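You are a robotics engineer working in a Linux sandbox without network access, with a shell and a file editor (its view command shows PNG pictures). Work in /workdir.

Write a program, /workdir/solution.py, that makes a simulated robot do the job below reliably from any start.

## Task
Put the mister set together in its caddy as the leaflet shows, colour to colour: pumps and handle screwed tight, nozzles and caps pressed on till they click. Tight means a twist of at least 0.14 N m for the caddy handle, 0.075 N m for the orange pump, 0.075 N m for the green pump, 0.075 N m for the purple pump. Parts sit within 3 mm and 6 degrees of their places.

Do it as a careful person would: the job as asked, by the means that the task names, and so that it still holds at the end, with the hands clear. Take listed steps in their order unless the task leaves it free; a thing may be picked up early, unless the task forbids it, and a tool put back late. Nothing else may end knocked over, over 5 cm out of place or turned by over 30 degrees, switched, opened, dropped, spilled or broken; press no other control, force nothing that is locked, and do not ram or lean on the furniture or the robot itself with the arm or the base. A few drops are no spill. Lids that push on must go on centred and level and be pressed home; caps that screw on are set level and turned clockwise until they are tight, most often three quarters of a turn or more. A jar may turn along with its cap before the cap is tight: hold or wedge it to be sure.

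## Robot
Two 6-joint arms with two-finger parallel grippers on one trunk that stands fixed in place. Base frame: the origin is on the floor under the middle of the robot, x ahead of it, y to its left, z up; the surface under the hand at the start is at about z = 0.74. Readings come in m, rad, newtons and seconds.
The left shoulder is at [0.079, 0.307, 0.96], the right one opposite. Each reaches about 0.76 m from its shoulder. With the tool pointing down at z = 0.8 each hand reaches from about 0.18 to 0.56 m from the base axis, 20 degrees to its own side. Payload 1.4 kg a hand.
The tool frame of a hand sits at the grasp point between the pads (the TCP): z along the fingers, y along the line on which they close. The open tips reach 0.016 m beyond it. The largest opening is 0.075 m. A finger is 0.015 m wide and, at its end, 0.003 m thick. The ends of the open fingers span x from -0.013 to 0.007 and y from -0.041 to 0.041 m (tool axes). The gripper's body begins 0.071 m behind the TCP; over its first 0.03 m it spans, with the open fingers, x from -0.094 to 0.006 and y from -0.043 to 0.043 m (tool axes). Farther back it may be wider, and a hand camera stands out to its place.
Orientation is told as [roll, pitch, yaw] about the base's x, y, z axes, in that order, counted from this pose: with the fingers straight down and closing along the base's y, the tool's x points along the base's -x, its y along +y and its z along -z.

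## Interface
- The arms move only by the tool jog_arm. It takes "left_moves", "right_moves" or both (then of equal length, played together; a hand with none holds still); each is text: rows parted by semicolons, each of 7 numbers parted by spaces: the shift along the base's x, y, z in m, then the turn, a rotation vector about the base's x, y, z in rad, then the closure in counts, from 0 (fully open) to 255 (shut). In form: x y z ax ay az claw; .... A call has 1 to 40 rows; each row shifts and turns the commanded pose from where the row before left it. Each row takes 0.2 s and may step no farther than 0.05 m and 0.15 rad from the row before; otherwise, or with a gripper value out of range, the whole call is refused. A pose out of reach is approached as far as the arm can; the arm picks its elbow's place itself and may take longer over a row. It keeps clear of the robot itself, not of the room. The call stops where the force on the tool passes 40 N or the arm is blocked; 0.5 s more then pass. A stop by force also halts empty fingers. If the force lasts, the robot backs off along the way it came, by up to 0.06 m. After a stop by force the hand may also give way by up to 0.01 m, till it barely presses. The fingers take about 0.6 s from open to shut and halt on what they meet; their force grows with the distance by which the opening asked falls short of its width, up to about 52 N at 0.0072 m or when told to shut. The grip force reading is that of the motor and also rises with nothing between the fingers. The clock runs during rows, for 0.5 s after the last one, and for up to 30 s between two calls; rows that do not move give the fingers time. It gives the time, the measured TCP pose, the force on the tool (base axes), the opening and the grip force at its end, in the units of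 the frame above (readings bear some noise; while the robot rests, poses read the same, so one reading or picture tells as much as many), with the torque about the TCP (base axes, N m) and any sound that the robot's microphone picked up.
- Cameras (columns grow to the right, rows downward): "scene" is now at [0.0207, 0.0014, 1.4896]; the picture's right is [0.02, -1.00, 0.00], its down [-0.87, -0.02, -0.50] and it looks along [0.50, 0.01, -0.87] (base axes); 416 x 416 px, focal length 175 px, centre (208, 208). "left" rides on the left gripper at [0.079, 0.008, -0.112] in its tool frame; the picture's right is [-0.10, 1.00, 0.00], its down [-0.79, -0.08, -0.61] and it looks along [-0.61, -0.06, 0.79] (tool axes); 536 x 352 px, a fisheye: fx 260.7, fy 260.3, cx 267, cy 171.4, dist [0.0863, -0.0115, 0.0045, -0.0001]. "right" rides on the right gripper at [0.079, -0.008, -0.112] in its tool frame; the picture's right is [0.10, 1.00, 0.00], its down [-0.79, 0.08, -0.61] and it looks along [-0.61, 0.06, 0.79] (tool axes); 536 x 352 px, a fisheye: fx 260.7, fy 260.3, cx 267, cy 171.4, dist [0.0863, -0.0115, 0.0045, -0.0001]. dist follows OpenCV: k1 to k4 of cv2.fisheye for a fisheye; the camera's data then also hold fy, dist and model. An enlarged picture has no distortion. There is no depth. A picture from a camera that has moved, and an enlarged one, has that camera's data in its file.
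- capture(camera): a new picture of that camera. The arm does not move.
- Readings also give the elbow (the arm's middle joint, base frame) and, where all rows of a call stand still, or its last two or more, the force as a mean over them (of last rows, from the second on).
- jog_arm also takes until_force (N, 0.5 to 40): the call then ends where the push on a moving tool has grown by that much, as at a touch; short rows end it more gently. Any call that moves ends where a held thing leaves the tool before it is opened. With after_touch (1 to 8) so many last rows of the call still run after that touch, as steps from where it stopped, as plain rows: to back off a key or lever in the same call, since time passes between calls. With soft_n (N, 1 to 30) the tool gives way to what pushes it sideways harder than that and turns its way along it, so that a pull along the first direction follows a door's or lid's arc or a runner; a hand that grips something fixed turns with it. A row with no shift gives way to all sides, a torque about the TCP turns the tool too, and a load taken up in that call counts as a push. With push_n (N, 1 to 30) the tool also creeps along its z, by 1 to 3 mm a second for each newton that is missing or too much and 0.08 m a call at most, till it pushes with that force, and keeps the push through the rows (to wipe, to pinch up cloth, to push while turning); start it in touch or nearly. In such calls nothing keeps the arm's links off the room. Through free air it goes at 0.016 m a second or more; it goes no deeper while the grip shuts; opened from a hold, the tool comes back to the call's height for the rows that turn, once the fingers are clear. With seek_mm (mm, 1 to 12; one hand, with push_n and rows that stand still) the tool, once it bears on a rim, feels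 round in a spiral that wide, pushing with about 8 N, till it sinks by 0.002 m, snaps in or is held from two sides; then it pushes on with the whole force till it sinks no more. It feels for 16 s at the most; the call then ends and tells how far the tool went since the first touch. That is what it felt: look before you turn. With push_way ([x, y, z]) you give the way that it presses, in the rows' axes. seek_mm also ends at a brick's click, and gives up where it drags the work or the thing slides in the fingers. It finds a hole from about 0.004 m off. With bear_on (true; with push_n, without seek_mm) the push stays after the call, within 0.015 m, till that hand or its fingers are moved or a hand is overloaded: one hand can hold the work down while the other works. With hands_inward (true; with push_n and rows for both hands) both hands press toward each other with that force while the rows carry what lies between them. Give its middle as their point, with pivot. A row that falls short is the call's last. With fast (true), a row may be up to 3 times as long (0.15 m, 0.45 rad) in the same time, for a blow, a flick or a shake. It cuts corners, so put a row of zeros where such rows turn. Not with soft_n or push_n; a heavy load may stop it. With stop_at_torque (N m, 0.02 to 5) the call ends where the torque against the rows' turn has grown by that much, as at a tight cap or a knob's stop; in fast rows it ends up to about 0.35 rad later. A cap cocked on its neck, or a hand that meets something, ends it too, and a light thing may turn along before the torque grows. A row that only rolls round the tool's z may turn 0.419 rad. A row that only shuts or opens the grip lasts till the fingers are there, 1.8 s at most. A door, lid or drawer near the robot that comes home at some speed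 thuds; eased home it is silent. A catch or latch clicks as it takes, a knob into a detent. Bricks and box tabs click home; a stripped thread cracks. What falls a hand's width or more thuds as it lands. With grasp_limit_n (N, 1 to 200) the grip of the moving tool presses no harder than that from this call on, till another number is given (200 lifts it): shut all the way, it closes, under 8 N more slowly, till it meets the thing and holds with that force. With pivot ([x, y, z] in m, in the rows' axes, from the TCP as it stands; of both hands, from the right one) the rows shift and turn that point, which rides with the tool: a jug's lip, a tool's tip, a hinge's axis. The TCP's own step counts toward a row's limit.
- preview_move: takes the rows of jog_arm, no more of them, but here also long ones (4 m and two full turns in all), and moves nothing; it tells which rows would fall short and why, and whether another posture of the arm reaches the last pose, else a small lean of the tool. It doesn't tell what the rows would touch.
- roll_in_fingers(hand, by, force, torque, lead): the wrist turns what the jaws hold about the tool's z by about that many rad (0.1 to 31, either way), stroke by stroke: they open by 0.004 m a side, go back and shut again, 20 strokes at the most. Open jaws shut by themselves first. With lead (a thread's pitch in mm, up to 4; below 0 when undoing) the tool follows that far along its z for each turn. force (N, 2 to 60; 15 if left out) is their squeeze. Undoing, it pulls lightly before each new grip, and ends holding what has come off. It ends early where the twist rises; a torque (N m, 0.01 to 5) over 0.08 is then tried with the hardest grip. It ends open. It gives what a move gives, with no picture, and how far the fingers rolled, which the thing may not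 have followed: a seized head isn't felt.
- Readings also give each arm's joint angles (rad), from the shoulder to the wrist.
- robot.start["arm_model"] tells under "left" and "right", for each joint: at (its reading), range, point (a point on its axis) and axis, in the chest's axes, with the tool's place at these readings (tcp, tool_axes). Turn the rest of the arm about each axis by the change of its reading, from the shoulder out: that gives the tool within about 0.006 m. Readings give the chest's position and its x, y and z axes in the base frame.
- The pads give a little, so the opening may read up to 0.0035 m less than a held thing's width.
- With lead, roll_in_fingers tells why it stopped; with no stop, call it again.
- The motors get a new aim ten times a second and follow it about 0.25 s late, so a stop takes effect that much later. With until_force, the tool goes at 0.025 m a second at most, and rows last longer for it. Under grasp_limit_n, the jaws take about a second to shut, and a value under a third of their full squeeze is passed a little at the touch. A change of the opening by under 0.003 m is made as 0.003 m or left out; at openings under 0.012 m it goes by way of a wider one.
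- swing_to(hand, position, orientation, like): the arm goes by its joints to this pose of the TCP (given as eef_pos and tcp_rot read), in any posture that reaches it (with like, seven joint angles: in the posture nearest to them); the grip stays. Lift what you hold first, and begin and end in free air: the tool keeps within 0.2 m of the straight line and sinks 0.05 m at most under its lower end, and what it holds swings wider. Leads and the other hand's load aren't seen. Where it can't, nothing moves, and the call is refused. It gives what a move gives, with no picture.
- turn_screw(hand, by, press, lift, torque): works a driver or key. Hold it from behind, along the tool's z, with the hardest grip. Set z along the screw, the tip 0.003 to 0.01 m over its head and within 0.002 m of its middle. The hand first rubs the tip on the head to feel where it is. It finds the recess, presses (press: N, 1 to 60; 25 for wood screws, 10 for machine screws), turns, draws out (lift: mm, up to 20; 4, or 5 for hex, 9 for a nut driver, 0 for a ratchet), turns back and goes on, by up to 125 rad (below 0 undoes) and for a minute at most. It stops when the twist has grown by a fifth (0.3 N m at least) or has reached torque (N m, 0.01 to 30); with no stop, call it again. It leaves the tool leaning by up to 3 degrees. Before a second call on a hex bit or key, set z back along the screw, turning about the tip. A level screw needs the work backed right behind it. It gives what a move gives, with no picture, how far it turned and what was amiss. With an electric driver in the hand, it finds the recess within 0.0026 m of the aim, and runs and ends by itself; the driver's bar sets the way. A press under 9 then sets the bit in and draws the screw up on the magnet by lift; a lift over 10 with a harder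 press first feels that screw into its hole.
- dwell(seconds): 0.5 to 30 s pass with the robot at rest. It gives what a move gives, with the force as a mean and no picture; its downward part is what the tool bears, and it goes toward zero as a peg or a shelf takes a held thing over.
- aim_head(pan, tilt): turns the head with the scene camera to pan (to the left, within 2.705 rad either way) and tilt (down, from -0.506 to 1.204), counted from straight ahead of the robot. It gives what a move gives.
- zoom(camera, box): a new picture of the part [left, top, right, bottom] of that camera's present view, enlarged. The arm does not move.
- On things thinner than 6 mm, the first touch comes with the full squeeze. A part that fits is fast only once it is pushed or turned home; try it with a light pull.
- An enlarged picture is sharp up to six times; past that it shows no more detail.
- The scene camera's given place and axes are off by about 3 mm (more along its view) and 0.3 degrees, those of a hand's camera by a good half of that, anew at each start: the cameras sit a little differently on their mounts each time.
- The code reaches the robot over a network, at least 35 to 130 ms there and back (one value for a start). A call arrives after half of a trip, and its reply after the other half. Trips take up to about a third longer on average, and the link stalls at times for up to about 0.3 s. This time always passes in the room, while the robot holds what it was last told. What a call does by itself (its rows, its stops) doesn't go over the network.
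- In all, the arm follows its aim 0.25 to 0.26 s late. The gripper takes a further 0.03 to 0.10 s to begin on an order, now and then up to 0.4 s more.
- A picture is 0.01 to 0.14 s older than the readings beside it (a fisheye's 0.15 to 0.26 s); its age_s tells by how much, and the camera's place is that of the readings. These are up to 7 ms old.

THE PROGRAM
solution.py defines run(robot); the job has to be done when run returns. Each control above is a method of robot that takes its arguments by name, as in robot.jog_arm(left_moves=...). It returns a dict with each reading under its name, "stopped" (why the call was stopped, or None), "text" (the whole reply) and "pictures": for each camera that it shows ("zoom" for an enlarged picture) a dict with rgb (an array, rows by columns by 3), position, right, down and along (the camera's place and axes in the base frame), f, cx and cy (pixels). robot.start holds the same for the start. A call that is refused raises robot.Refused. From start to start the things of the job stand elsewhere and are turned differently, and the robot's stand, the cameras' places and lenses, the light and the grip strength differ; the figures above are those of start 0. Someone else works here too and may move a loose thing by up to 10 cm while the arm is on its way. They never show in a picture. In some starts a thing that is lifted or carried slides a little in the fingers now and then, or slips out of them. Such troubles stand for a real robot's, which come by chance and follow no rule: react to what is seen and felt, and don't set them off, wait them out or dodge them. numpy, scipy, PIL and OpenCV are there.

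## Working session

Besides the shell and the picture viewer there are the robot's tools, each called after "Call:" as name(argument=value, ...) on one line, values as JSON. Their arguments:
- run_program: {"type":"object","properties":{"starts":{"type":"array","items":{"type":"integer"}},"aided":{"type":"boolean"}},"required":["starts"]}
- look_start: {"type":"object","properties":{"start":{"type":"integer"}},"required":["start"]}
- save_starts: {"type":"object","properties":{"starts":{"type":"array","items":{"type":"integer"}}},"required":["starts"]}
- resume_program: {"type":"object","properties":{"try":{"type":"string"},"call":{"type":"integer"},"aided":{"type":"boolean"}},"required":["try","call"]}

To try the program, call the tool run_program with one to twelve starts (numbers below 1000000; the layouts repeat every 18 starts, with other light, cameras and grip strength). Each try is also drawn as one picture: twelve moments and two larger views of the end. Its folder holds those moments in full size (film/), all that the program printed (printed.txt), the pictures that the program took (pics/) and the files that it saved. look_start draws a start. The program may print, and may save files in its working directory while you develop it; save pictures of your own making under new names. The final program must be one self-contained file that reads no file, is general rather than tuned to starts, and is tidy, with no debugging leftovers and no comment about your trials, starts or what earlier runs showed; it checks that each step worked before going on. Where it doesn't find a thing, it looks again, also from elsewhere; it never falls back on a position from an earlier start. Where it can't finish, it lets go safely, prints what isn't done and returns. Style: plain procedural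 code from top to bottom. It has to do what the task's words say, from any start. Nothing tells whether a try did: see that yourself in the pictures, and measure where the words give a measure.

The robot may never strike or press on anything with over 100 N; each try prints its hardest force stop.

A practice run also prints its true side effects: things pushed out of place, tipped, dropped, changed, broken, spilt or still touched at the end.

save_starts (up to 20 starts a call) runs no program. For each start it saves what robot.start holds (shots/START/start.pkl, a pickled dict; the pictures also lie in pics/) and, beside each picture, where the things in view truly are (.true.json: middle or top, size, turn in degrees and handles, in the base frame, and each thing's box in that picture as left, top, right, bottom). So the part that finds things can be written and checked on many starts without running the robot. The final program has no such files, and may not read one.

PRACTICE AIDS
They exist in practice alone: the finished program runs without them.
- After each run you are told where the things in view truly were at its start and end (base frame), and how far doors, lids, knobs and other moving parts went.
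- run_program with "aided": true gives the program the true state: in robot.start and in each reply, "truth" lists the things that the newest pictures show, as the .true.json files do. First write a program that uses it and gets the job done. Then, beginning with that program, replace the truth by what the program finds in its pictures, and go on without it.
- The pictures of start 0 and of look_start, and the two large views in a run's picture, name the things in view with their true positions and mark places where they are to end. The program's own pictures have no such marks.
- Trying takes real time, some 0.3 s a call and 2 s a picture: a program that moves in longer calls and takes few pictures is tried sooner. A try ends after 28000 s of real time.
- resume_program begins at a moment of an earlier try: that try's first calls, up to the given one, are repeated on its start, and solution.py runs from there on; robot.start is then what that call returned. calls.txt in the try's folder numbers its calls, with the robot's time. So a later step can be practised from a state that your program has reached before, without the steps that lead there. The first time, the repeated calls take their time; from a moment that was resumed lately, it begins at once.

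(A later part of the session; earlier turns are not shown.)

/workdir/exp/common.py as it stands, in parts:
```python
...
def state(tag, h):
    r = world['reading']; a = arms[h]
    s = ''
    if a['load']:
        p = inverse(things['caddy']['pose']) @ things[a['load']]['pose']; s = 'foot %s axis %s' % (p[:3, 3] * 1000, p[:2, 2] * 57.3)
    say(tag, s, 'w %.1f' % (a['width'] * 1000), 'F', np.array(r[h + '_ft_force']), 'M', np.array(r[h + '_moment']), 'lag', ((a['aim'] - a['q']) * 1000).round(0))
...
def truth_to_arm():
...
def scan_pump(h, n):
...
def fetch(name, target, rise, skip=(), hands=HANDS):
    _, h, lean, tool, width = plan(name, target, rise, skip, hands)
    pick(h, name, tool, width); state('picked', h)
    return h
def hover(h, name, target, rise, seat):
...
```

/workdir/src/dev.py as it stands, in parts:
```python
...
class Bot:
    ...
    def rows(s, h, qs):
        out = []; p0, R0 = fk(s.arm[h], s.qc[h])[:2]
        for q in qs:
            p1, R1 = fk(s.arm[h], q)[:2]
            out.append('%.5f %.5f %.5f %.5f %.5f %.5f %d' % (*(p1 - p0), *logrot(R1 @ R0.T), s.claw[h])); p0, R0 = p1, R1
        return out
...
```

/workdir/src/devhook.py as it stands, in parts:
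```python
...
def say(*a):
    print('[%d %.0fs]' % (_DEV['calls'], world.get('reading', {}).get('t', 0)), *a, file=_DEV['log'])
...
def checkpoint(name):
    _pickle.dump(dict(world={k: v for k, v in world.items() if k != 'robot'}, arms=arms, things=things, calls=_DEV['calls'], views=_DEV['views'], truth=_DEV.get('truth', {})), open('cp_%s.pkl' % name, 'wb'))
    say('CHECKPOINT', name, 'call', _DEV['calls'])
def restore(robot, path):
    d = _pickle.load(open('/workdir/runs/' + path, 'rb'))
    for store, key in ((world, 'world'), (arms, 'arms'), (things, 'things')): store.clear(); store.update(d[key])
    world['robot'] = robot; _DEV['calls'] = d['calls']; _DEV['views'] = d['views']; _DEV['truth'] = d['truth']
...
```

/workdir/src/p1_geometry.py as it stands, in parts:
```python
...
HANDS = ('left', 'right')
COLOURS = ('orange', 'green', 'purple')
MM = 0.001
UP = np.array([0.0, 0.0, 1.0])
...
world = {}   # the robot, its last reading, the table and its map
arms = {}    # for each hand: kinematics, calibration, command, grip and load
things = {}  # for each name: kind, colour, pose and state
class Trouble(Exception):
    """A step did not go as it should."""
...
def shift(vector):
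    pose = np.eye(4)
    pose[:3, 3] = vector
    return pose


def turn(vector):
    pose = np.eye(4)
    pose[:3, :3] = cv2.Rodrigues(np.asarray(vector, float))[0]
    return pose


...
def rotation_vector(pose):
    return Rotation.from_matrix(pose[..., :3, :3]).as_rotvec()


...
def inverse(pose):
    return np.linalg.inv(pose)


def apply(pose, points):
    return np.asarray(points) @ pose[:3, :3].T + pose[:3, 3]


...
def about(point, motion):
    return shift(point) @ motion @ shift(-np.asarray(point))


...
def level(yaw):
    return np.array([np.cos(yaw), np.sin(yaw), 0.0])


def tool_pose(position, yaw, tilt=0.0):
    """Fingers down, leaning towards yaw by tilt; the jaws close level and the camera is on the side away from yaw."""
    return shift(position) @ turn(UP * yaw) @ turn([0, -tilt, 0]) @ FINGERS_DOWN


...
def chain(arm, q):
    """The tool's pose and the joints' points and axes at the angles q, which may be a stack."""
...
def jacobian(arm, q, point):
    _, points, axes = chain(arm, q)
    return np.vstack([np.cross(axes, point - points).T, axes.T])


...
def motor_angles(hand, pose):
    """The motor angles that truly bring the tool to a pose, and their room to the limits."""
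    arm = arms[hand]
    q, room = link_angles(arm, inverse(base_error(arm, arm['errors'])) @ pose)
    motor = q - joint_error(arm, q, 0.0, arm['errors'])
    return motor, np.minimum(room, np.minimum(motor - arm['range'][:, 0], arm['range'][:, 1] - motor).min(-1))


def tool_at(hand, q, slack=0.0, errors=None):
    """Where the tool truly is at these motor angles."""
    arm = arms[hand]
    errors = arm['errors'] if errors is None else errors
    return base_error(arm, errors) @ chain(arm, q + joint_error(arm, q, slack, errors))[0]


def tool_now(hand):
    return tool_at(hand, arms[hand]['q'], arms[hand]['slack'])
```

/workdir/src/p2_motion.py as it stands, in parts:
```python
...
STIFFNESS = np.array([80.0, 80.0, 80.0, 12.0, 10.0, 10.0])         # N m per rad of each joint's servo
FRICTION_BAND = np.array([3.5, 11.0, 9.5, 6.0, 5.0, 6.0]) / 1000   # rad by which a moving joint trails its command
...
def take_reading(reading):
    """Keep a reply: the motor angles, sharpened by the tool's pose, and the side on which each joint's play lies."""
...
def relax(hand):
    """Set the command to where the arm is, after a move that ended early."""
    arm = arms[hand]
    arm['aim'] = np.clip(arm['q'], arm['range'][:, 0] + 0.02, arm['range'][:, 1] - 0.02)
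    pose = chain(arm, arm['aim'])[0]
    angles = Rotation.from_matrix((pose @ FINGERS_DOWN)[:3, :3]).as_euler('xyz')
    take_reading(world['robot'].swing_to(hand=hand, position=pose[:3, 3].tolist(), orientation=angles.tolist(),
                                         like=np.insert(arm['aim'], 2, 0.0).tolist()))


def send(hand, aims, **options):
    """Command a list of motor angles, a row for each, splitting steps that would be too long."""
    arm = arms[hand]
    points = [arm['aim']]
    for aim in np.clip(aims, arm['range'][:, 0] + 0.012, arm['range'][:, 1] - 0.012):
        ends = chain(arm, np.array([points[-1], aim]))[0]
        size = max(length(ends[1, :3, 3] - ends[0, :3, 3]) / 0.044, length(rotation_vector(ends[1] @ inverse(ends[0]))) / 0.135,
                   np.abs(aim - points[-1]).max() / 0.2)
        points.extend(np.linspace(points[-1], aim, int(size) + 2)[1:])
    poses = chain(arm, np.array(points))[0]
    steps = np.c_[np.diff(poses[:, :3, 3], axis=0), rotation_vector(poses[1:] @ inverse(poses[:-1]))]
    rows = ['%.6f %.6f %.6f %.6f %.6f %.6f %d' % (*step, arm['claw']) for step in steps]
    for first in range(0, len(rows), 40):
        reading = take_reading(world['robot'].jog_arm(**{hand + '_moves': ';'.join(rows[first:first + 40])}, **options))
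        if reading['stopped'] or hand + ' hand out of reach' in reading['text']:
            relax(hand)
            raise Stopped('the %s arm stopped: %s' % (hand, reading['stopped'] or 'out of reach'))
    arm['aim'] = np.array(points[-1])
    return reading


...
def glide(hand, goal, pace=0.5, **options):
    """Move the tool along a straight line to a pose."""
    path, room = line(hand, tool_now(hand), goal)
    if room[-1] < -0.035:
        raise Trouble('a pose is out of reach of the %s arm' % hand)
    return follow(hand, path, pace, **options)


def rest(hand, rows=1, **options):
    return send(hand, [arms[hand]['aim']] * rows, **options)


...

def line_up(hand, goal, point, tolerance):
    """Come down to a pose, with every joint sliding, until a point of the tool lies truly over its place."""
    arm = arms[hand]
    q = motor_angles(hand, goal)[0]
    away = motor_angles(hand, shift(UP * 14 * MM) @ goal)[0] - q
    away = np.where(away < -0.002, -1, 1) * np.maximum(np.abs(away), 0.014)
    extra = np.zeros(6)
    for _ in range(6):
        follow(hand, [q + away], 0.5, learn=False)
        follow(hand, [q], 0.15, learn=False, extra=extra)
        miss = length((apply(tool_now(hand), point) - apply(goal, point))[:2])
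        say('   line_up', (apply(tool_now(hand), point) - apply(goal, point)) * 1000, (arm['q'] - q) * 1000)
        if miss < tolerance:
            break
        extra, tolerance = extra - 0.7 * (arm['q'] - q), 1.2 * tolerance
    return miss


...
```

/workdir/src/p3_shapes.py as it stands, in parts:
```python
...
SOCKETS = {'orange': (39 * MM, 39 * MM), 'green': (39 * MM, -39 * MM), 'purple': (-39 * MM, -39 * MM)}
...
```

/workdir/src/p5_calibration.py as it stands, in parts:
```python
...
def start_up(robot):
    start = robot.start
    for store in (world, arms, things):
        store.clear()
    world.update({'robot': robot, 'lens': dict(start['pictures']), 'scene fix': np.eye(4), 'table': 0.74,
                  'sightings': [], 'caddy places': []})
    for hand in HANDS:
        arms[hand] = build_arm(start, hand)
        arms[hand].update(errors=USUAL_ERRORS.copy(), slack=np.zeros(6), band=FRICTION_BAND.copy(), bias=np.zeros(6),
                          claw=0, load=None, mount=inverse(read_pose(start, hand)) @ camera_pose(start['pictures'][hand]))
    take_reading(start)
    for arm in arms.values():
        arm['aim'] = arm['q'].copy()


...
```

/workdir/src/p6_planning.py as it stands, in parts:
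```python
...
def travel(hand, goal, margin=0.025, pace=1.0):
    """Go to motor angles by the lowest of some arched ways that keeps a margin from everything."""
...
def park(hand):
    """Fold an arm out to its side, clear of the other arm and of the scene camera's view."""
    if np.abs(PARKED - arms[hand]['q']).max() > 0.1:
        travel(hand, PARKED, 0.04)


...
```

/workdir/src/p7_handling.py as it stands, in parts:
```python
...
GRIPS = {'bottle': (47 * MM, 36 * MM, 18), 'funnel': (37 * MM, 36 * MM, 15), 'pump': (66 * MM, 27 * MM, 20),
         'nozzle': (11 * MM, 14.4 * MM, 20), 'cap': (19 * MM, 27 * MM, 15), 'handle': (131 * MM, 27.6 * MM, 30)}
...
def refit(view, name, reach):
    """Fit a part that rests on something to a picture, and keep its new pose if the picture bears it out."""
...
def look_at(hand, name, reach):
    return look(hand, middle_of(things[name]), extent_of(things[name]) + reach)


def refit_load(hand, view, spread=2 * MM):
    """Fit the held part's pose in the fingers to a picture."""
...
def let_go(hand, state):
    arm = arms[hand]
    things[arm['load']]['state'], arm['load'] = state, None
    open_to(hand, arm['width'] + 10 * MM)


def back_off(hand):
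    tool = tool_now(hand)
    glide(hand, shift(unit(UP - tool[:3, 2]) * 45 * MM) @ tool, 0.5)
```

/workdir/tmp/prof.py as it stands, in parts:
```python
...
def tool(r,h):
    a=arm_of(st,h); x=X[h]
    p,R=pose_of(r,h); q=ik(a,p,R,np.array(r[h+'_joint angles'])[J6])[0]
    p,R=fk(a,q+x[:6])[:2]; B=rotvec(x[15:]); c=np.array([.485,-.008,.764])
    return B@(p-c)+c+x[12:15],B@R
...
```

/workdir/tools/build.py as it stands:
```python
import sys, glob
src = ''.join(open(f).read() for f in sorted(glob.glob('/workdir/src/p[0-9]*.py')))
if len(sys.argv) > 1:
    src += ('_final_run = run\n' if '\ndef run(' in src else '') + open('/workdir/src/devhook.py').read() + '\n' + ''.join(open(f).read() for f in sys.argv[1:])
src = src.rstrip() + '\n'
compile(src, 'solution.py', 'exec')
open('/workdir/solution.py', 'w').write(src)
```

```bash
cd /workdir
cat > exp/e8.py <<'E'
def experiment(robot):
    restore(robot, '011_start0/cp_cal.pkl'); truth_to_arm()
    h = 'left'; a = arms[h]; L = {}; rng = np.random.default_rng(0)
    park('right')
    for r, tilt in ((.57, .5), (.5, .35), (.38, .15), (.55, .8)):
        az = -.5
        goal = tool_pose([.06 + r * np.cos(az), .3 + r * np.sin(az), .9], az, tilt); q = motor_angles(h, goal)[0]
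        travel(h, q); say(r, tilt, q, (motor_angles(h, shift(UP * .02) @ goal)[0] - q) * 1000)
        for step in (.002, .004, .008):
            for k in range(9):
                depth = rng.uniform(.016, .034)
                hs = .03 - np.linspace(0, depth, int(round(depth / step)) + 1)
                path = motor_angles(h, np.array([shift(UP * z) @ goal for z in hs]))[0]
                way = np.sign(path[-1] - path[0]) * [0, 1, 1, 1, 0, 0] * FRICTION_BAND
                send(h, [path[0] - way, path[0] - way, path[0] + way * .5, *(path[1:] + way)])
                e = (tool_now(h) @ UP_TIP)[:3] - (shift(UP * hs[-1]) @ goal @ UP_TIP)[:3]
                L.setdefault((r, tilt, step), []).append(np.r_[depth, e @ level(az), e @ level(az + np.pi / 2), e[2], a['q'] - path[-1]] * 1000)
    _pickle.dump(L, open('L.pkl', 'wb'))
    park(h); robot.aim_head(pan=2.6, tilt=-.4)
UP_TIP = np.array([0, 0, .04, 1])
E
python3 tools/build.py exp/common.py exp/e8.py
```

```text
(no output)
```

Call:
resume_program(try="011_start0", call=54)

```text
start 0: the program ran to its end; ended at 434 s after 114 calls; force stops 0; side effects: none; picture: runs/017_start0/film.png
truly, at the start (base frame, m): bamboo caddy middle [0.485, -0.008, 0.76], turned -175.0 degrees; orange bottle middle [0.542, 0.135, 0.782], turned 167.0 degrees; green bottle middle [0.446, 0.251, 0.782], turned 158.0 degrees; purple bottle middle [0.431, 0.403, 0.782], turned -9.0 degrees; refill funnel middle [0.461, -0.332, 0.813], turned -158.0 degrees; caddy handle middle [0.313, 0.251, 0.812], turned -164.0 degrees; orange pump middle [0.52, -0.453, 0.753], turned -14.0 degrees; orange nozzle middle [0.391, -0.151, 0.747], turned -151.0 degrees; orange cap middle [0.365, 0.131, 0.754], turned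 -11.0 degrees; green pump middle [0.373, -0.296, 0.752], turned -130.0 degrees; green nozzle middle [0.346, 0.044, 0.747], turned 33.0 degrees; green cap middle [0.353, 0.189, 0.754], turned -174.0 degrees; purple pump middle [0.563, -0.38, 0.753], turned -179.0 degrees; purple nozzle middle [0.534, -0.159, 0.747], turned 21.0 degrees; purple cap middle [0.288, 0.333, 0.754], turned 92.0 degrees; soap box middle [0.415, 0.485, 0.748], turned -84.0 degrees
truly, at the end (base frame, m): bamboo caddy middle [0.485, -0.008, 0.76], turned -175.0 degrees; orange bottle middle [0.542, 0.135, 0.782], turned 167.0 degrees; green bottle middle [0.446, 0.251, 0.782], turned 158.0 degrees; refill funnel middle [0.461, -0.332, 0.813], turned -158.0 degrees; orange pump middle [0.52, -0.453, 0.753], turned -14.0 degrees; orange nozzle middle [0.391, -0.151, 0.747], turned -151.0 degrees; orange cap middle [0.365, 0.131, 0.754], turned -11.0 degrees; green pump middle [0.373, -0.296, 0.752], turned -130.0 degrees; green nozzle middle [0.346, 0.044, 0.747], turned 33.0 degrees; green cap middle [0.353, 0.189, 0.754], turned -174.0 degrees; purple pump middle [0.563, -0.38, 0.753], turned -179.0 degrees; purple nozzle middle [0.534, -0.159, 0.747], turned 21.0 degrees
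```

```bash
cd /workdir; cut -c1-200 runs/017_start0/dev.txt; python3 - <<'E'
import pickle, numpy as np
np.set_printoptions(linewidth=200, suppress=True, precision=1)
L=pickle.load(open('runs/017_start0/L.pkl','rb'))
for k,v in L.items():
    v=np.array(v); print(k,'mean',v.mean(0)[1:],'sd',v.std(0)[1:4].round(2).tolist(),v.std(0)[4:])
for k in list(L)[:3]:
    v=np.array(L[k]); print(k); print(v[np.argsort(v[:,0])])
E
```

```text
[55 120s] 0.57 0.5 [ 0.51  1.01  0.67  0.98  1.61 -0.03] [  -0.36   41.64 -160.59  118.95   -0.17   -0.31]
[83 199s] 0.5 0.35 [ 0.51  0.79  1.04  0.98  1.6  -0.03] [ -0.39   2.29 -83.32  81.03  -0.13  -0.37]
[111 274s] 0.38 0.15 [ 0.51  0.48  1.53  1.    1.6  -0.03] [ -0.47 -12.95 -61.18  74.13  -0.07  -0.47]
[139 346s] 0.55 0.8 [ 0.51  0.6   1.52  0.23  1.61 -0.03] [ -0.41 -22.15 -46.96  69.11  -0.29  -0.29]
[168 431s] END cpu 1
[168 431s] CHECKPOINT end call 168
(0.57, 0.5, 0.002) mean [-2.   0.8 -3.  -3.7 -2.2 13.4 -3.3 -5.  -4.8] sd [0.44, 0.15, 1.37] [1.2 5.  8.6 6.  0.9 0.4]
(0.57, 0.5, 0.004) mean [ -2.7   1.2  -2.7  -5.9 -13.   33.5 -14.7  -5.9  -5.8] sd [0.45, 0.29, 0.87] [ 0.8  5.1 10.5  7.4  1.1  0.7]
(0.57, 0.5, 0.008) mean [ -3.8   2.8  -4.1  -9.1 -22.1  56.  -26.8  -8.9  -8.3] sd [1.02, 0.6, 2.32] [ 1.   5.6 12.7  7.7  0.9  0.6]
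(0.5, 0.35, 0.002) mean [ -3.6   4.5   1.4 -13.3 -23.9  36.5 -16.3  -7.5 -11.3] sd [0.66, 0.75, 0.98] [1.5 1.4 5.3 3.3 0.7 3.3]
(0.5, 0.35, 0.004) mean [ -4.8   5.5   0.4 -16.6 -27.8  47.1 -21.3 -11.5 -14.6] sd [0.38, 0.54, 1.03] [1.2 2.2 6.7 5.6 0.9 0.5]
(0.5, 0.35, 0.008) mean [ -4.2   6.7   2.9 -19.  -34.1  49.7 -24.2 -12.9 -16.5] sd [0.92, 0.35, 2.28] [0.6 1.5 9.9 7.  0.4 0.6]
(0.38, 0.15, 0.002) mean [ -3.5   8.2   1.3 -27.  -22.   27.5 -12.7 -10.1 -22.8] sd [0.76, 0.8, 0.63] [1.9 3.  5.6 4.3 0.4 2.5]
(0.38, 0.15, 0.004) mean [ -3.6  10.    1.4 -30.6 -24.1  30.5 -15.2 -10.6 -26.5] sd [0.39, 0.28, 0.57] [1.  2.8 2.6 2.3 0.7 1. ]
(0.38, 0.15, 0.008) mean [ -4.9  10.2   1.3 -31.7 -28.7  37.5 -17.3 -11.8 -28.8] sd [0.71, 0.19, 0.62] [1.  2.8 5.3 3.9 0.8 0.5]
(0.55, 0.8, 0.002) mean [ -3.7  12.4   0.8 -30.4 -18.   30.7 -18.8 -28.3 -18.5] sd [1.08, 0.08, 0.56] [1.1 3.8 7.9 6.1 0.7 1.1]
(0.55, 0.8, 0.004) mean [ -3.1  12.2   1.2 -32.  -15.9  26.  -16.1 -30.6 -18.8] sd [0.55, 0.17, 0.4] [0.8 1.6 3.5 3.6 0.9 0.4]
(0.55, 0.8, 0.008) mean [ -3.8  12.    1.  -32.8 -17.4  27.5 -14.2 -33.1 -18.7] sd [0.69, 0.24, 0.87] [1.  1.4 3.7 4.5 1.4 0.5]
(0.57, 0.5, 0.002)
[[ 16.3  -2.    0.8  -3.5  -3.5   0.9   8.3  -0.   -4.5  -4.6]
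 [ 16.7  -1.6   0.8  -2.9  -2.9   7.6  -6.    8.6  -4.3  -4.3]
 [ 20.9  -2.3   0.8  -4.7  -2.6  -4.3  24.1 -10.2  -4.2  -4. ]
 [ 25.8  -2.5   1.   -1.4  -5.2  -5.5  13.9  -0.5  -4.9  -5.1]
 [ 26.9  -1.8   0.7  -0.5  -4.9  -7.1  14.7  -3.4  -6.5  -4.9]
 [ 27.5  -1.3   0.7  -4.8  -1.2   1.4  14.4  -8.2  -4.8  -5.2]
 [ 29.1  -2.2   0.7  -2.3  -3.7  -7.9  22.1  -8.7  -6.6  -5.5]
 [ 30.6  -2.8   1.   -4.1  -4.2   1.2   8.9   1.7  -4.4  -4.5]
 [ 32.4  -1.8   1.1  -2.5  -4.7  -6.6  20.2  -9.2  -4.7  -4.7]]
(0.57, 0.5, 0.004)
[[ 16.   -2.3   1.   -2.2  -5.6 -20.8  48.3 -24.5  -5.3  -5.3]
 [ 16.6  -1.6   0.7  -2.3  -5.3 -14.2  36.  -19.1  -6.8  -5.1]
 [ 19.2  -2.6   1.4  -1.7  -6.2 -14.3  32.8 -13.1  -5.4  -6. ]
 [ 25.7  -3.    1.7  -2.2  -7.6 -15.6  36.9 -15.2  -7.9  -7. ]
 [ 29.1  -3.    1.3  -2.8  -6.6 -16.   39.  -18.1  -7.1  -6.3]
 [ 30.7  -3.    1.1  -3.9  -5.1 -13.5  38.  -18.1  -4.9  -5. ]
 [ 31.4  -2.8   1.2  -1.7  -5.8  -5.   12.5   0.6  -5.   -5.6]
 [ 31.5  -3.    1.5  -3.9  -6.1 -14.1  39.5 -19.5  -5.8  -6.6]
 [ 32.8  -2.7   1.1  -3.8  -5.   -3.7  18.1  -5.2  -4.7  -5. ]]
(0.57, 0.5, 0.008)
[[ 16.5  -5.9   2.4  -9.4  -8.5 -28.4  86.4 -40.9  -8.   -8.2]
 [ 18.2  -3.6   3.1  -6.8 -10.4  -8.7  39.5 -16.4  -9.9  -8.1]
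 [ 21.4  -2.8   1.7  -3.1  -7.8 -17.7  44.9 -21.7  -8.8  -7.5]
 [ 22.9  -2.5   3.3  -4.   -9.9 -24.1  61.9 -35.9  -8.8  -9. ]
 [ 23.6  -4.7   1.8  -4.   -7.3 -24.2  58.2 -25.   -7.8  -7.2]
 [ 27.1  -4.6   3.2  -3.1  -9.  -20.9  49.2 -18.5  -8.3  -8.5]
 [ 27.6  -3.3   3.2  -2.   -9.8 -27.3  58.9 -30.6  -9.3  -8.9]
 [ 28.1  -3.7   3.2  -2.   -9.5 -23.2  50.1 -22.7  -8.6  -8.7]
 [ 33.9  -3.1   2.9  -2.5  -9.6 -24.4  55.  -29.8 -10.8  -8.8]]
```

```bash
cd /workdir; sed -n 58,62p runs/017_start0/calls.txt | cut -c1-700; cat runs/017_start0/printed.txt | head; python3 - <<'E'
import pickle
d=pickle.load(open('/workdir/runs/017_start0/cp_end.pkl','rb'))
r=d['world']['reading']; print(r.keys()); print(r['text'][:1500])
d=pickle.load(open('/workdir/runs/014_start0/cp_funnel.pkl','rb'))
r=d['world']['reading']; print(r.keys()); print(r['text'][:1800])
E
```

```text
58 130.5 s jog_arm
59 133.5 s jog_arm
60 137.9 s jog_arm
61 142.5 s jog_arm
62 146.6 s jog_arm
dict_keys(['stopped', 'text', 't', 'left_eef_pos', 'left_tcp_rot', 'left_ft_force', 'left_moment', 'left_gripper_width', 'left_grip_force', 'left_joint angles', 'left_elbow', 'right_eef_pos', 'right_tcp_rot', 'right_ft_force', 'right_moment', 'right_gripper_width', 'right_grip_force', 'right_joint angles', 'right_elbow', "left joints allow a turn about the tool's z of", 'chest position', 'chest axes', 'head pan, tilt', 'pictures'])
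t: 431.0
left_eef_pos: [0.1099, 0.5605, 1.0323]
left_tcp_rot: [-0.015, -0.113, 1.414]
left_ft_force: [1.3, 2.1, 1.2]
left_moment: [0.02, 0.04, -0.01]
left_gripper_width: 0.075
left_grip_force: 0.0
left_joint angles: [-1.395, 0.056, 0.0, 1.545, 1.426, 1.557, 0.021]
left_elbow: [0.0659, 0.3339, 1.2241]
right_eef_pos: [0.1007, -0.548, 1.0388]
right_tcp_rot: [-0.009, -0.14, -1.396]
right_ft_force: [0.3, 0.1, 0.0]
right_moment: [0.01, 0.01, -0.02]
right_gripper_width: 0.075
right_grip_force: 0.1
right_joint angles: [-1.401, -0.014, 0.0, 1.588, 1.428, 1.578, -0.005]
right_elbow: [0.0629, -0.316, 1.224]
left joints allow a turn about the tool's z of: [2.094, -2.094]
chest position: [0.0002, 0.0001, 0.9599]
chest axes: [[1.0, 0.0, 0.0], [0.0, 1.0, 0.0], [0.0, 0.0, 1.0]]
head pan, tilt: [0.023, 1.045]
dict_keys(['stopped', 'text', 't', 'left_eef_pos', 'left_tcp_rot', 'left_ft_force', 'left_mean force', 'left_moment', 'left_gripper_width', 'left_grip_force', 'left_joint angles', 'left_elbow', 'right_eef_pos', 'right_tcp_rot', 'right_ft_force', 'right_mean force', 'right_moment', 'right_gripper_width', 'right_grip_force', 'right_joint angles', 'right_elbow', "right joints allow a turn about the tool's z of", 'chest position', 'chest axes', 'head pan, tilt', 'pictures'])
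t: 165.8
left_eef_pos: [0.1031, 0.5504, 1.034]
left_tcp_rot: [0.002, -0.133, 1.401]
left_ft_force: [-0.1, 0.3, -0.8]
left_mean force: [0.4, 0.74, -0.4]
left_moment: [0.06, -0.03, 0.02]
left_gripper_width: 0.075
left_grip_force: 0.0
left_joint angles: [-1.4, -0.002, 0.0, 1.597, 1.414, 1.573, 0.002]
left_elbow: [0.063, 0.319, 1.2238]
right_eef_pos: [0.4423, 0.015, 0.8371]
right_tcp_rot: [0.019, -0.11, 1.529]
right_ft_force: [1.0, 0.1, -2.3]
right_mean force: [-0.28, 0.04, -1.16]
right_moment: [0.01, -0.03, -0.02]
right_gripper_width: 0.0445
right_grip_force: 0.1
right_joint angles: [0.723, 1.124, 0.0, 0.66, 1.295, 1.478, -0.805]
right_elbow: [0.2539, -0.1299, 1.0741]
right joints allow a turn about the tool's z of: [0.524, -1.222]
chest position: [0.0002, 0.0001, 0.9599]
chest axes: [[1.0, 0.0, 0.0], [0.0, 1.0, 0.0], [0.0, 0.0, 1.0]]
head pan, tilt: [0.023, 1.045]
```

```bash
cd /workdir; python3 - <<'E'
s=open('src/p2_motion.py').read()
old=s[s.index("    poses = chain(arm, np.array(points))[0]\n    steps"):s.index("    for first in range(0, len(rows), 40):")]
new='''    rows = []
    for pose in chain(arm, np.array(points[1:]))[0]:
        # The robot rounds its rows, so each row makes up for what the last one left over.
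        move = np.round(pose[:3, 3] - arm['command'][:3, 3], 4)
        spin = np.round(rotation_vector(pose @ inverse(arm['command'])), 4)
        arm['command'] = shift(move) @ about(arm['command'][:3, 3], turn(spin)) @ arm['command']
        rows.append('%.4f %.4f %.4f %.4f %.4f %.4f %d' % (*move, *spin, arm['claw']))
'''
s=s.replace(old,new)
s=s.replace("""    pose = chain(arm, arm['aim'])[0]
    angles""","""    pose = arm['command'] = chain(arm, arm['aim'])[0]
    angles""")
open('src/p2_motion.py','w').write(s)
s=open('src/p5_calibration.py').read()
s=s.replace("""        arm['aim'] = arm['q'].copy()
""","""        arm['aim'], arm['command'] = arm['q'].copy(), chain(arm, arm['q'])[0]
""")
open('src/p5_calibration.py','w').write(s)
s=open('exp/e8.py').read()
s=s.replace("    park('right')\n","""    relax('left'); relax('right'); park('right')
    for row in ('0 0 0.00004 0 0 0 0', '0 0 0 0 0 0.0004 0', '0 0 0 0 0 0.00004 0'):
        say(row, world['reading']['right_eef_pos'], world['reading']['right_tcp_rot'])
        for k in range(8 if '0.0004' in row or row.startswith('0 0 0.0') else 12): take_reading(robot.jog_arm(right_moves=';'.join([row] * 40)))
        say(row, world['reading']['right_eef_pos'], world['reading']['right_tcp_rot'])
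""").replace("for k in range(9)","for k in range(8)").replace("(.002, .004, .008)","(.0025, .005)")
open('exp/e8.py','w').write(s)
E
python3 tools/build.py exp/common.py exp/e8.py
```

```text
(no output)
```

Call:
resume_program(try="011_start0", call=54)

```text
start 0: the program ran to its end; ended at 553 s after 100 calls; force stops 0; side effects: none; picture: runs/018_start0/film.png
truly, at the start (base frame, m): bamboo caddy middle [0.485, -0.008, 0.76], turned -175.0 degrees; orange bottle middle [0.542, 0.135, 0.782], turned 167.0 degrees; green bottle middle [0.446, 0.251, 0.782], turned 158.0 degrees; purple bottle middle [0.431, 0.403, 0.782], turned -9.0 degrees; refill funnel middle [0.461, -0.332, 0.813], turned -158.0 degrees; caddy handle middle [0.313, 0.251, 0.812], turned -164.0 degrees; orange pump middle [0.52, -0.453, 0.753], turned -14.0 degrees; orange nozzle middle [0.391, -0.151, 0.747], turned -151.0 degrees; orange cap middle [0.365, 0.131, 0.754], turned -11.0 degrees; green pump middle [0.373, -0.296, 0.752], turned -130.0 degrees; green nozzle middle [0.346, 0.044, 0.747], turned 33.0 degrees; green cap middle [0.353, 0.189, 0.754], turned -174.0 degrees; purple pump middle [0.563, -0.38, 0.753], turned -179.0 degrees; purple nozzle middle [0.534, -0.159, 0.747], turned 21.0 degrees; purple cap middle [0.288, 0.333, 0.754], turned 92.0 degrees; soap box middle [0.415, 0.485, 0.748], turned -84.0 degrees
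truly, at the end (base frame, m): bamboo caddy middle [0.485, -0.008, 0.76], turned -175.0 degrees; orange bottle middle [0.542, 0.135, 0.782], turned 167.0 degrees; green bottle middle [0.446, 0.251, 0.782], turned 158.0 degrees; refill funnel middle [0.461, -0.332, 0.813], turned -158.0 degrees; orange pump middle [0.52, -0.453, 0.753], turned -14.0 degrees; orange nozzle middle [0.391, -0.151, 0.747], turned -151.0 degrees; orange cap middle [0.365, 0.131, 0.754], turned -11.0 degrees; green pump middle [0.373, -0.296, 0.752], turned -130.0 degrees; green nozzle middle [0.346, 0.044, 0.747], turned 33.0 degrees; green cap middle [0.353, 0.189, 0.754], turned -174.0 degrees; purple pump middle [0.563, -0.38, 0.753], turned -179.0 degrees; purple nozzle middle [0.534, -0.159, 0.747], turned 21.0 degrees
```

```bash
cd /workdir; cut -c1-200 runs/018_start0/dev.txt; cat > tmp/a3.py <<'E'
import pickle, numpy as np, sys
np.set_printoptions(linewidth=200, suppress=True, precision=1)
L=pickle.load(open(sys.argv[1]+'/L.pkl','rb'))
for k,v in L.items():
    v=np.array(v); print(k,'mean',v.mean(0)[1:],'sd',v.std(0)[1:4].round(2).tolist(),v.std(0)[4:])
E
python3 tmp/a3.py runs/018_start0
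```

```text
[56 118s] 0 0 0.00004 0 0 0 0 [0.1025, -0.5489, 1.0369] [-0.004, -0.136, -1.4]
[64 187s] 0 0 0.00004 0 0 0 0 [0.1024, -0.5489, 1.0369] [-0.004, -0.136, -1.4]
[64 187s] 0 0 0 0 0 0.0004 0 [0.1024, -0.5489, 1.0369] [-0.004, -0.136, -1.4]
[72 256s] 0 0 0 0 0 0.0004 0 [0.1013, -0.5494, 1.0367] [-0.007, -0.136, -1.297]
[72 256s] 0 0 0 0 0 0.00004 0 [0.1013, -0.5494, 1.0367] [-0.007, -0.136, -1.297]
[84 359s] 0 0 0 0 0 0.00004 0 [0.102, -0.5493, 1.0369] [-0.007, -0.136, -1.293]
[85 362s] 0.57 0.5 [ 0.51  1.01  0.67  0.98  1.61 -0.03] [  -0.36   41.64 -160.59  118.95   -0.17   -0.31]
[102 410s] 0.5 0.35 [ 0.51  0.79  1.04  0.98  1.6  -0.03] [ -0.39   2.29 -83.32  81.03  -0.13  -0.37]
[119 456s] 0.38 0.15 [ 0.51  0.48  1.53  1.    1.6  -0.03] [ -0.47 -12.95 -61.18  74.13  -0.07  -0.47]
[136 502s] 0.55 0.8 [ 0.51  0.6   1.52  0.23  1.61 -0.03] [ -0.41 -22.15 -46.96  69.11  -0.29  -0.29]
[154 551s] END cpu 1
[154 551s] CHECKPOINT end call 154
(0.57, 0.5, 0.0025) mean [-1.3 -0.9 -4.   0.8  6.5  0.2  2.2  1.3  1. ] sd [0.71, 0.07, 1.12] [ 0.8  4.7 11.7  6.2  0.5  0.3]
(0.57, 0.5, 0.005) mean [-1.8 -1.2 -4.8  0.3  6.7  2.6  1.7 -0.7  0.8] sd [0.82, 0.12, 1.48] [ 0.6  9.1 14.8 10.7  0.6  0.4]
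(0.5, 0.35, 0.0025) mean [-0.9 -0.7 -0.9  0.3  2.4 -1.9  4.  -0.6 -0.7] sd [0.37, 0.22, 0.85] [1.3 2.2 5.7 5.2 1.  0.4]
(0.5, 0.35, 0.005) mean [-0.7 -0.6 -0.3  0.   0.7 -1.   2.9 -0.9 -1.2] sd [0.89, 0.07, 1.94] [0.3 1.4 7.8 5.  0.4 0.3]
(0.38, 0.15, 0.0025) mean [-0.9 -0.2 -0.9 -0.  -0.7  4.5 -2.1 -0.8 -2. ] sd [0.49, 0.07, 0.58] [0.8 1.7 3.8 3.7 0.2 0.5]
(0.38, 0.15, 0.005) mean [-0.6 -0.3 -0.7  0.1 -1.1  4.3 -2.8 -1.2 -1.7] sd [0.28, 0.11, 1.05] [1.4 2.7 4.  4.  0.4 0.5]
(0.55, 0.8, 0.0025) mean [-0.9 -0.4 -0.3 -0.2 -1.1  0.6  3.4  0.   0.9] sd [0.27, 0.12, 0.67] [0.6 2.3 3.2 3.6 0.8 0.4]
(0.55, 0.8, 0.005) mean [-1.1 -0.5  0.3 -0.2 -2.2 -0.2  5.8 -0.4  0.8] sd [0.47, 0.1, 0.62] [0.8 1.4 3.7 4.8 1.  0.4]
```

```bash
cd /workdir
python3 - <<'E'
s=open('src/p2_motion.py').read()
i=s.index("def line_up(")
s=s[:i]+'''def plunge(hand, goal, top, bottom):
    """Rise to one height above a pose and come straight down to another without a halt, so that no joint sticks."""
    heights = np.linspace(top, bottom, int((top - bottom) / (2.5 * MM)) + 2)
    path = motor_angles(hand, np.array([shift(UP * height) @ goal for height in heights]))[0]
    lead = FRICTION_BAND * np.clip((path[-1] - path[-3]) / 0.001, -1, 1) * [0, 1, 1, 1, 0, 0]
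    return send(hand, [path[0] - lead, path[0] - lead, path[0] + lead / 2, *(path[1:] + lead)])


def rehearse(hand, goal, point, height, trim, gains):
    """Plunge to a height above a pose once for each gain, and trim the aim by what a point of the tool misses."""
    for gain in gains:
        plunge(hand, shift(trim) @ goal, height + 18 * MM, height)
        miss = apply(tool_now(hand), point) - apply(goal, point) - UP * height
        say('   miss', miss * 1000, 'trim', trim * 1000)
        trim = trim - gain * miss
    return trim


def bearing(hand, q, point, force):
    """By how much the command must lead the motor angles q for a point of the tool to bear down with a force."""
    return jacobian(arms[hand], q, apply(tool_at(hand, q), point))[:3].T @ (-UP * force) / STIFFNESS


def sink(hand, depth, point, force):
    """Go on straight down from where the command stands, then bear down with a force at a point of the tool."""
    arm = arms[hand]
    start = tool_now(hand)
    depths = np.linspace(0, depth, int(abs(depth) / (2.5 * MM)) + 2)
    path = motor_angles(hand, np.array([shift(-UP * d) @ start for d in depths]))[0]
    aims = arm['aim'] + path[1:] - path[0]
    load = bearing(hand, path[-1], point, force)
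    return send(hand, [*aims, *np.linspace(aims[-1], aims[-1] + load, int(force / 3) + 2)[1:]])


'''
open('src/p2_motion.py','w').write(s)
E
cat >> exp/common.py <<'E'
def resync():
    for h in HANDS:
        if 'command' not in arms[h]: relax(h)
def foot_z(h):
    return (inverse(things['caddy']['pose']) @ things[arms[h]['load']]['pose'])[2, 3] * 1000
def enter(h, goal, point, mouth, depth, off=np.zeros(3)):
    trim = rehearse(h, goal, point, mouth + .007, np.zeros(3), (1, .5))
    for k in range(6):
        plunge(h, shift(trim + off) @ goal, mouth + .018, mouth - depth); state('plunged', h)
        left = (apply(tool_now(h), point) - apply(goal, point))[2]
        if left < mouth - depth / 2: return left
        trim = rehearse(h, goal, point, mouth + .007, trim, (.4,)); off = off * .5
    raise Trouble('not in')
E
cat > exp/e9.py <<'E'
def experiment(robot):
    restore(robot, '014_start0/cp_funnel.pkl'); resync()
    GRIPS['bottle'] = (.047, .036, 30)
    C = things['caddy']['pose']
    for c, off in zip(COLOURS, ([.0016, 0, 0], [0, .0016, 0], [0, 0, 0])):
        name, target, rise = c + ' bottle', C @ shift([*SOCKETS[c], 9 * MM]), 21 * MM
        h = fetch(name, target, rise)
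        goal = hover(h, name, target, rise + .01, 'caddy')
        foot = arms[h]['hold'][:3, 3]
        left = enter(h, goal, foot, .0176, .008, np.array(off))
        sink(h, left, foot, 3); state('sunk', h)
        glide(h, tool_now(h), .2); state('eased', h)
        let_go(h, 'set'); back_off(h); rest(h)
        things[name]['pose'] = target
        refit(look_at(h, name, .01), name, .004)
        checkpoint(name.replace(' ', '_'))
    for c in ('green', 'orange', 'purple'):
        scan_pump('right', c + ' pump')
    checkpoint('scanned')
    name, seat = 'green pump', 'green bottle'
    target = things[seat]['pose'] @ shift(UP * .02)
    h = fetch(name, target, .068, [seat])
    goal = hover(h, name, target, .068, seat)
    checkpoint('hover')
    foot = arms[h]['hold'][:3, 3]; collar = apply(arms[h]['hold'], UP * .055)
    enter(h, goal, foot, .064, .03)
    trim = rehearse(h, goal, collar, .016, np.zeros(3), (1, .5))
    plunge(h, shift(trim) @ goal, .03, -.004); state('plunged', h)
    sink(h, 0, collar, 4); state('sunk', h)
    refit_load(h, look_at(h, name, .005)); state('refit', h)
    checkpoint('pump_in')
    robot.aim_head(pan=2.6, tilt=-.4)
E
python3 tools/build.py exp/common.py exp/e9.py
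```

```text
(no output)
```

Call:
resume_program(try="014_start0", call=85)

```text
start 0: the program ran to its end; ended at 388 s after 117 calls; force stops 0; side effects: pump green is still touched; picture: runs/019_start0/film.png
truly, at the start (base frame, m): bamboo caddy middle [0.485, -0.008, 0.76], turned -175.0 degrees; orange bottle middle [0.542, 0.135, 0.782], turned 167.0 degrees; green bottle middle [0.446, 0.251, 0.782], turned 158.0 degrees; purple bottle middle [0.431, 0.403, 0.782], turned -9.0 degrees; refill funnel middle [0.461, -0.332, 0.813], turned -158.0 degrees; caddy handle middle [0.313, 0.251, 0.812], turned -164.0 degrees; orange pump middle [0.52, -0.453, 0.753], turned -14.0 degrees; orange nozzle middle [0.391, -0.151, 0.747], turned -151.0 degrees; orange cap middle [0.365, 0.131, 0.754], turned -11.0 degrees; green pump middle [0.373, -0.296, 0.752], turned -130.0 degrees; green nozzle middle [0.346, 0.044, 0.747], turned 33.0 degrees; green cap middle [0.353, 0.189, 0.754], turned -174.0 degrees; purple pump middle [0.563, -0.38, 0.753], turned -179.0 degrees; purple nozzle middle [0.534, -0.159, 0.747], turned 21.0 degrees; purple cap middle [0.288, 0.333, 0.754], turned 92.0 degrees; soap box middle [0.415, 0.485, 0.748], turned -84.0 degrees
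truly, at the end (base frame, m): bamboo caddy middle [0.485, -0.008, 0.76], turned -175.0 degrees; orange bottle middle [0.521, 0.034, 0.791], turned 148.0 degrees; green bottle middle [0.527, -0.043, 0.791], turned 154.0 degrees; purple bottle middle [0.45, -0.051, 0.791], turned -65.0 degrees; caddy handle middle [0.313, 0.251, 0.812], turned -164.0 degrees; orange pump middle [0.52, -0.453, 0.753], turned -14.0 degrees; orange nozzle middle [0.391, -0.151, 0.747], turned -151.0 degrees; green pump middle [0.527, -0.044, 0.816], turned 13.0 degrees; purple pump middle [0.563, -0.38, 0.753], turned -179.0 degrees; purple nozzle middle [0.534, -0.159, 0.747], turned 21.0 degrees; purple cap middle [0.288, 0.333, 0.754], turned 92.0 degrees; mister leaflet middle [0.778, -0.145, 0.873], turned -92.0 degrees; pump holder middle [0.451, -0.307, 0.775], turned -68.0 degrees; pink mailer right front ear middle [0.319, 0.685, 0.741], turned to -0.0 degrees (shut 90.0, open 0.0); pink mailer right inner wall middle [0.405, 0.606, 0.741], turned to 0.0 degrees (shut 90.0, open 0.0); soap box middle [0.415, 0.485, 0.748], turned -84.0 degrees
truly, parts that move: pink mailer right front ear turns from 90 (shut) to 0 (open) degrees: -0 at the start, -0 to -0 on the way, -0 at the end; pink mailer right inner wall turns from 90 (shut) to 0 (open) degrees: 0 at the start, 0 to 0 on the way, 0 at the end; pink mailer right wall top turns from 90 (shut) to 0 (open) degrees: 0 at the start, 0 to 0 on the way, 0 at the end
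```

```bash
cd /workdir; cut -c1-210 runs/019_start0/dev.txt | grep -v "fit v.*\['bottle'\] share 0.[89]"; ls runs/019_start0/film
```

```text
[87 168s] plan orange bottle (np.float64(0.9780065085500274), 'left', np.float64(0.3490658503988659))
[98 190s] picked foot [ 65.92 139.4   33.74] axis [ 0.25 -0.02] w 35.2 F [-0.3  0.5 -1.7] M [ 0.   -0.02  0.01] lag [  1. -22.  -8.   3.   0.  -1.]
[102 194s]   fit v23 left ['caddy'] share 1.00 n 169 d [-0.14  0.37  0.15] [-0.03 -0.03 -0.03] sd [0.15 0.19 0.28]
[103 197s]    miss [-3.22  2.01 -4.09] trim [0. 0. 0.]
[104 200s]    miss [ 0.94 -0.5   2.63] trim [ 3.22 -2.01  4.09]
[105 204s] plunged foot [40.72 38.19 25.07] axis [ 0.17 -0.28] w 35.2 F [-1.4  2.2  2.4] M [-0.03 -0.01 -0.01] lag [ -1.  19.   9. -19.  -3.  -2.]
[106 206s]    miss [ 1.39 -0.97  2.56] trim [ 2.75 -1.76  2.78]
[107 210s] plunged foot [39.97 38.75 24.63] axis [ 0.11 -0.28] w 35.2 F [-1.   0.3  2.7] M [-0.02  0.02 -0.02] lag [ -1.  19.  12. -21.  -4.  -2.]
[108 213s]    miss [-0.17  0.23 -3.7 ] trim [ 2.19 -1.37  1.76]
[109 216s] plunged foot [39.8  38.81 24.6 ] axis [ 0.21 -0.29] w 35.2 F [0.7 0.4 1.4] M [-0.02  0.04  0.03] lag [  1.  15.  14. -20.  -2.  -1.]
[110 219s]    miss [ 0.59 -0.49  1.22] trim [ 2.26 -1.46  3.24]
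[111 223s] plunged foot [40.19 38.32 24.52] axis [ 0.04 -0.16] w 35.2 F [-0.8 -0.7  4.9] M [ 0.01 -0.03 -0.01] lag [ -1.  15.  14. -17.  -2.  -0.]
[112 226s]    miss [ 0.44 -0.47  1.08] trim [ 2.03 -1.27  2.75]
[113 229s] plunged foot [39.36 39.17 20.33] axis [ 0.24 -0.31] w 35.2 F [ 1.5 -1.9  1. ] M [0.04 0.06 0.04] lag [  1.   9.  11. -12.  -2.  -1.]
[114 231s] sunk foot [38.72 39.56  8.  ] axis [ 0.23 -0.3 ] w 35.2 F [ 0.7 -0.6  3.3] M [0.01 0.05 0.04] lag [-1. 31. 12.  7. -4.  0.]
[115 232s] eased foot [38.99 39.25  8.65] axis [ 0.17 -0.28] w 35.2 F [0.3 0.2 0.3] M [-0.02 -0.03 -0.03] lag [-0. -9.  9. -3.  2.  3.]
[119 236s]   fit v24 left ['bottle'] share 0.73 n 198 d [-0.78  0.62  0.69] [ 0.06 -0.08 -0.  ] sd [0.29 0.2  0.25]
[119 236s] CHECKPOINT orange_bottle call 119
[119 236s] plan green bottle (np.float64(2.224236171799433), 'left', np.float64(0.5235987755982988))
[129 249s] picked foot [-17.59 263.51  38.58] axis [ 0.27 -0.12] w 35.0 F [-0.2  0.  -1.5] M [-0.01  0.   -0.02] lag [ -2. -15.  -6.   1.  -3.  -2.]
[133 256s]   fit v27 left ['caddy'] share 1.00 n 146 d [-0.12  0.49  0.07] [-0.   -0.02 -0.01] sd [0.15 0.13 0.24]
[134 259s]    miss [-4.16  1.68 -6.43] trim [0. 0. 0.]
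[135 262s]    miss [ 0.02 -1.15  4.74] trim [ 4.16 -1.68  6.43]
[136 265s] plunged foot [ 39.64 -38.97  22.62] axis [ 0.28 -0.1 ] w 35.0 F [ 2.4 -2.6  0.2] M [0.02 0.02 0.07] lag [-2. 15.  3. -8. -0. -3.]
[137 267s] sunk foot [ 38.55 -37.96   7.68] axis [ 0.58 -0.35] w 35.0 F [-3.7  2.9  5.7] M [0.06 0.04 0.04] lag [-2. 33. 19.  8. -2. -1.]
[138 268s] eased foot [ 38.64 -38.92   8.84] axis [ 0.51 -0.21] w 35.0 F [-2.8  2.1  0.6] M [ 0.02 -0.04 -0.02] lag [ 3. -8.  6. -4.  0.  4.]
[142 272s]   fit v28 left ['bottle'] share 0.70 n 202 d [-1.49  0.87  0.91] [-0.01  0.01 -0.  ] sd [0.27 0.19 0.17]
[142 272s] CHECKPOINT green_bottle call 142
[142 272s] plan purple bottle (np.float64(0.977516322881075), 'left', np.float64(0.3490658503988659))
[152 286s] picked foot [-20.73 415.37  38.9 ] axis [0.16 0.03] w 35.2 F [ 0.8 -0.2 -2.3] M [ 0.03 -0.03 -0.01] lag [  2. -17. -10.   2.  -1.   0.]
[156 294s]   fit v31 left ['caddy'] share 1.00 n 140 d [ 0.53  1.15 -0.18] [-0.03 -0.01  0.13] sd [0.17 0.14 0.27]
[157 297s]    miss [-1.99  1.36 -2.49] trim [0. 0. 0.]
[158 300s]    miss [ 0.16 -0.94  1.56] trim [ 1.99 -1.36  2.49]
[159 303s] plunged foot [-39.07 -38.02  20.45] axis [ 0.37 -0.31] w 35.2 F [0.2 0.1 0.5] M [0.03 0.06 0.02] lag [ -0.  11.  12. -17.   1.  -1.]
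[160 305s] sunk foot [-39.02 -37.79   7.75] axis [ 0.33 -0.35] w 35.2 F [0.6 0.  6. ] M [-0.04 -0.05 -0.02] lag [-2. 29. 20. -1. -3. -2.]
[161 306s] eased foot [-38.69 -38.6    9.12] axis [ 0.25 -0.2 ] w 35.2 F [ 3.3 -2.7 -0.6] M [0.01 0.03 0.  ] lag [ -4. -10.   4.  -2.  -0.  -1.]
[165 310s]   fit v32 left ['bottle'] share 0.72 n 200 d [-0.61  0.82  0.92] [-0.02 -0.01 -0.  ] sd [0.22 0.22 0.24]
[165 310s] CHECKPOINT purple_bottle call 165
[170 322s]   fit v33 right ['pump'] share 0.84 n 146 d [0.09 0.13 0.5 ] [ 0.    0.09 -0.04] sd [0.14 0.19 0.68]
[174 327s]   fit v34 right ['pump'] share 0.82 n 140 d [ 0.2  -0.02  0.54] [-0.    0.09  0.  ] sd [0.24 0.05 0.55]
[178 332s]   fit v35 right ['pump'] share 0.84 n 122 d [-0.8   0.08  1.49] [-0.    0.9  -0.07] sd [0.41 0.08 0.59]
[178 332s] CHECKPOINT scanned call 178
[178 332s] plan green pump (np.float64(7.50663339504422), 'right', np.float64(-0.6981317007977318))
[182 343s]   fit v36 right ['pump'] share 0.93 n 118 d [ 2.73 -0.38 -0.33] [-0.    3.46 -1.05] sd [0.48 0.06 0.18]
[188 352s]   fit v37 right ['pump'] share 0.91 n 115 d [-0.27 -0.25  0.85] [-0.32  0.49  0.14] sd [0.19 0.06 0.27]
[188 352s] picked foot [-108.23 -304.51   51.28] axis [-42.42  38.37] w 26.0 F [ 0.  -0.5 -1. ] M [ 0.01 -0.06 -0.01] lag [ -2.  -9. -12.  11.  -0.  -2.]
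[193 364s]   fit v38 right ['pump'] share 0.62 n 68 d [-3.4   0.54  3.58] [-0.2  -4.47 -0.17] sd [0.62 0.1  0.82]
[193 364s]   fit v38 right ['bottle'] share 0.00 n 7 d [0. 0. 0.] [0. 0. 0.] sd [3. 3. 1.]
[193 364s] CHECKPOINT hover call 193
[194 366s]    miss [-0.43 -0.93 -1.5 ] trim [0. 0. 0.]
[195 369s]    miss [ 0.52 -0.29  4.24] trim [0.43 0.93 1.5 ]
[196 374s] plunged foot [ 37.11 -38.53  62.51] axis [ 0.75 -0.16] w 26.0 F [1.3 1.1 0.4] M [0.01 0.05 0.  ] lag [  2.  11.  12. -12.  10.   5.]
[197 377s]    miss [ 0.47 -1.29 -0.01] trim [0. 0. 0.]
[198 380s]    miss [ 0.14 -0.77 -0.64] trim [-0.47  1.29  0.01]
[199 384s] plunged foot [ 37.59 -39.07  30.5 ] axis [0.37 0.15] w 26.0 F [-2.1 -2.5  1.7] M [ 0.    0.08 -0.03] lag [  3.  11.  27. -31.   1.  -1.]
[200 385s] sunk foot [ 36.89 -38.8   28.83] axis [0.53 0.18] w 26.0 F [-2.6 -3.8  4.7] M [-0.02  0.03  0.03] lag [  2.  34.  38. -28. -59.  -1.]
[201 385s]   fit v39 right ['pump'] share 0.65 n 120 d [-3.3   0.4   5.09] [-0.56 -3.16 -0.48] sd [0.31 0.06 0.48]
[201 385s] refit foot [ 34.   -37.61  23.11] axis [ 3.2  -1.67] w 26.0 F [-2.6 -3.8  4.7] M [-0.02  0.03  0.03] lag [  2.  34.  38. -28. -59.  -1.]
[201 385s] CHECKPOINT pump_in call 201
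[202 385s] END cpu 10
[202 385s] CHECKPOINT end call 202
00_166s.png
01_176s.png
02_197s.png
03_210s.png
04_235s.png
05_248s.png
06_277s.png
07_293s.png
08_327s.png
09_345s.png
10_384s.png
11_388s.png
```

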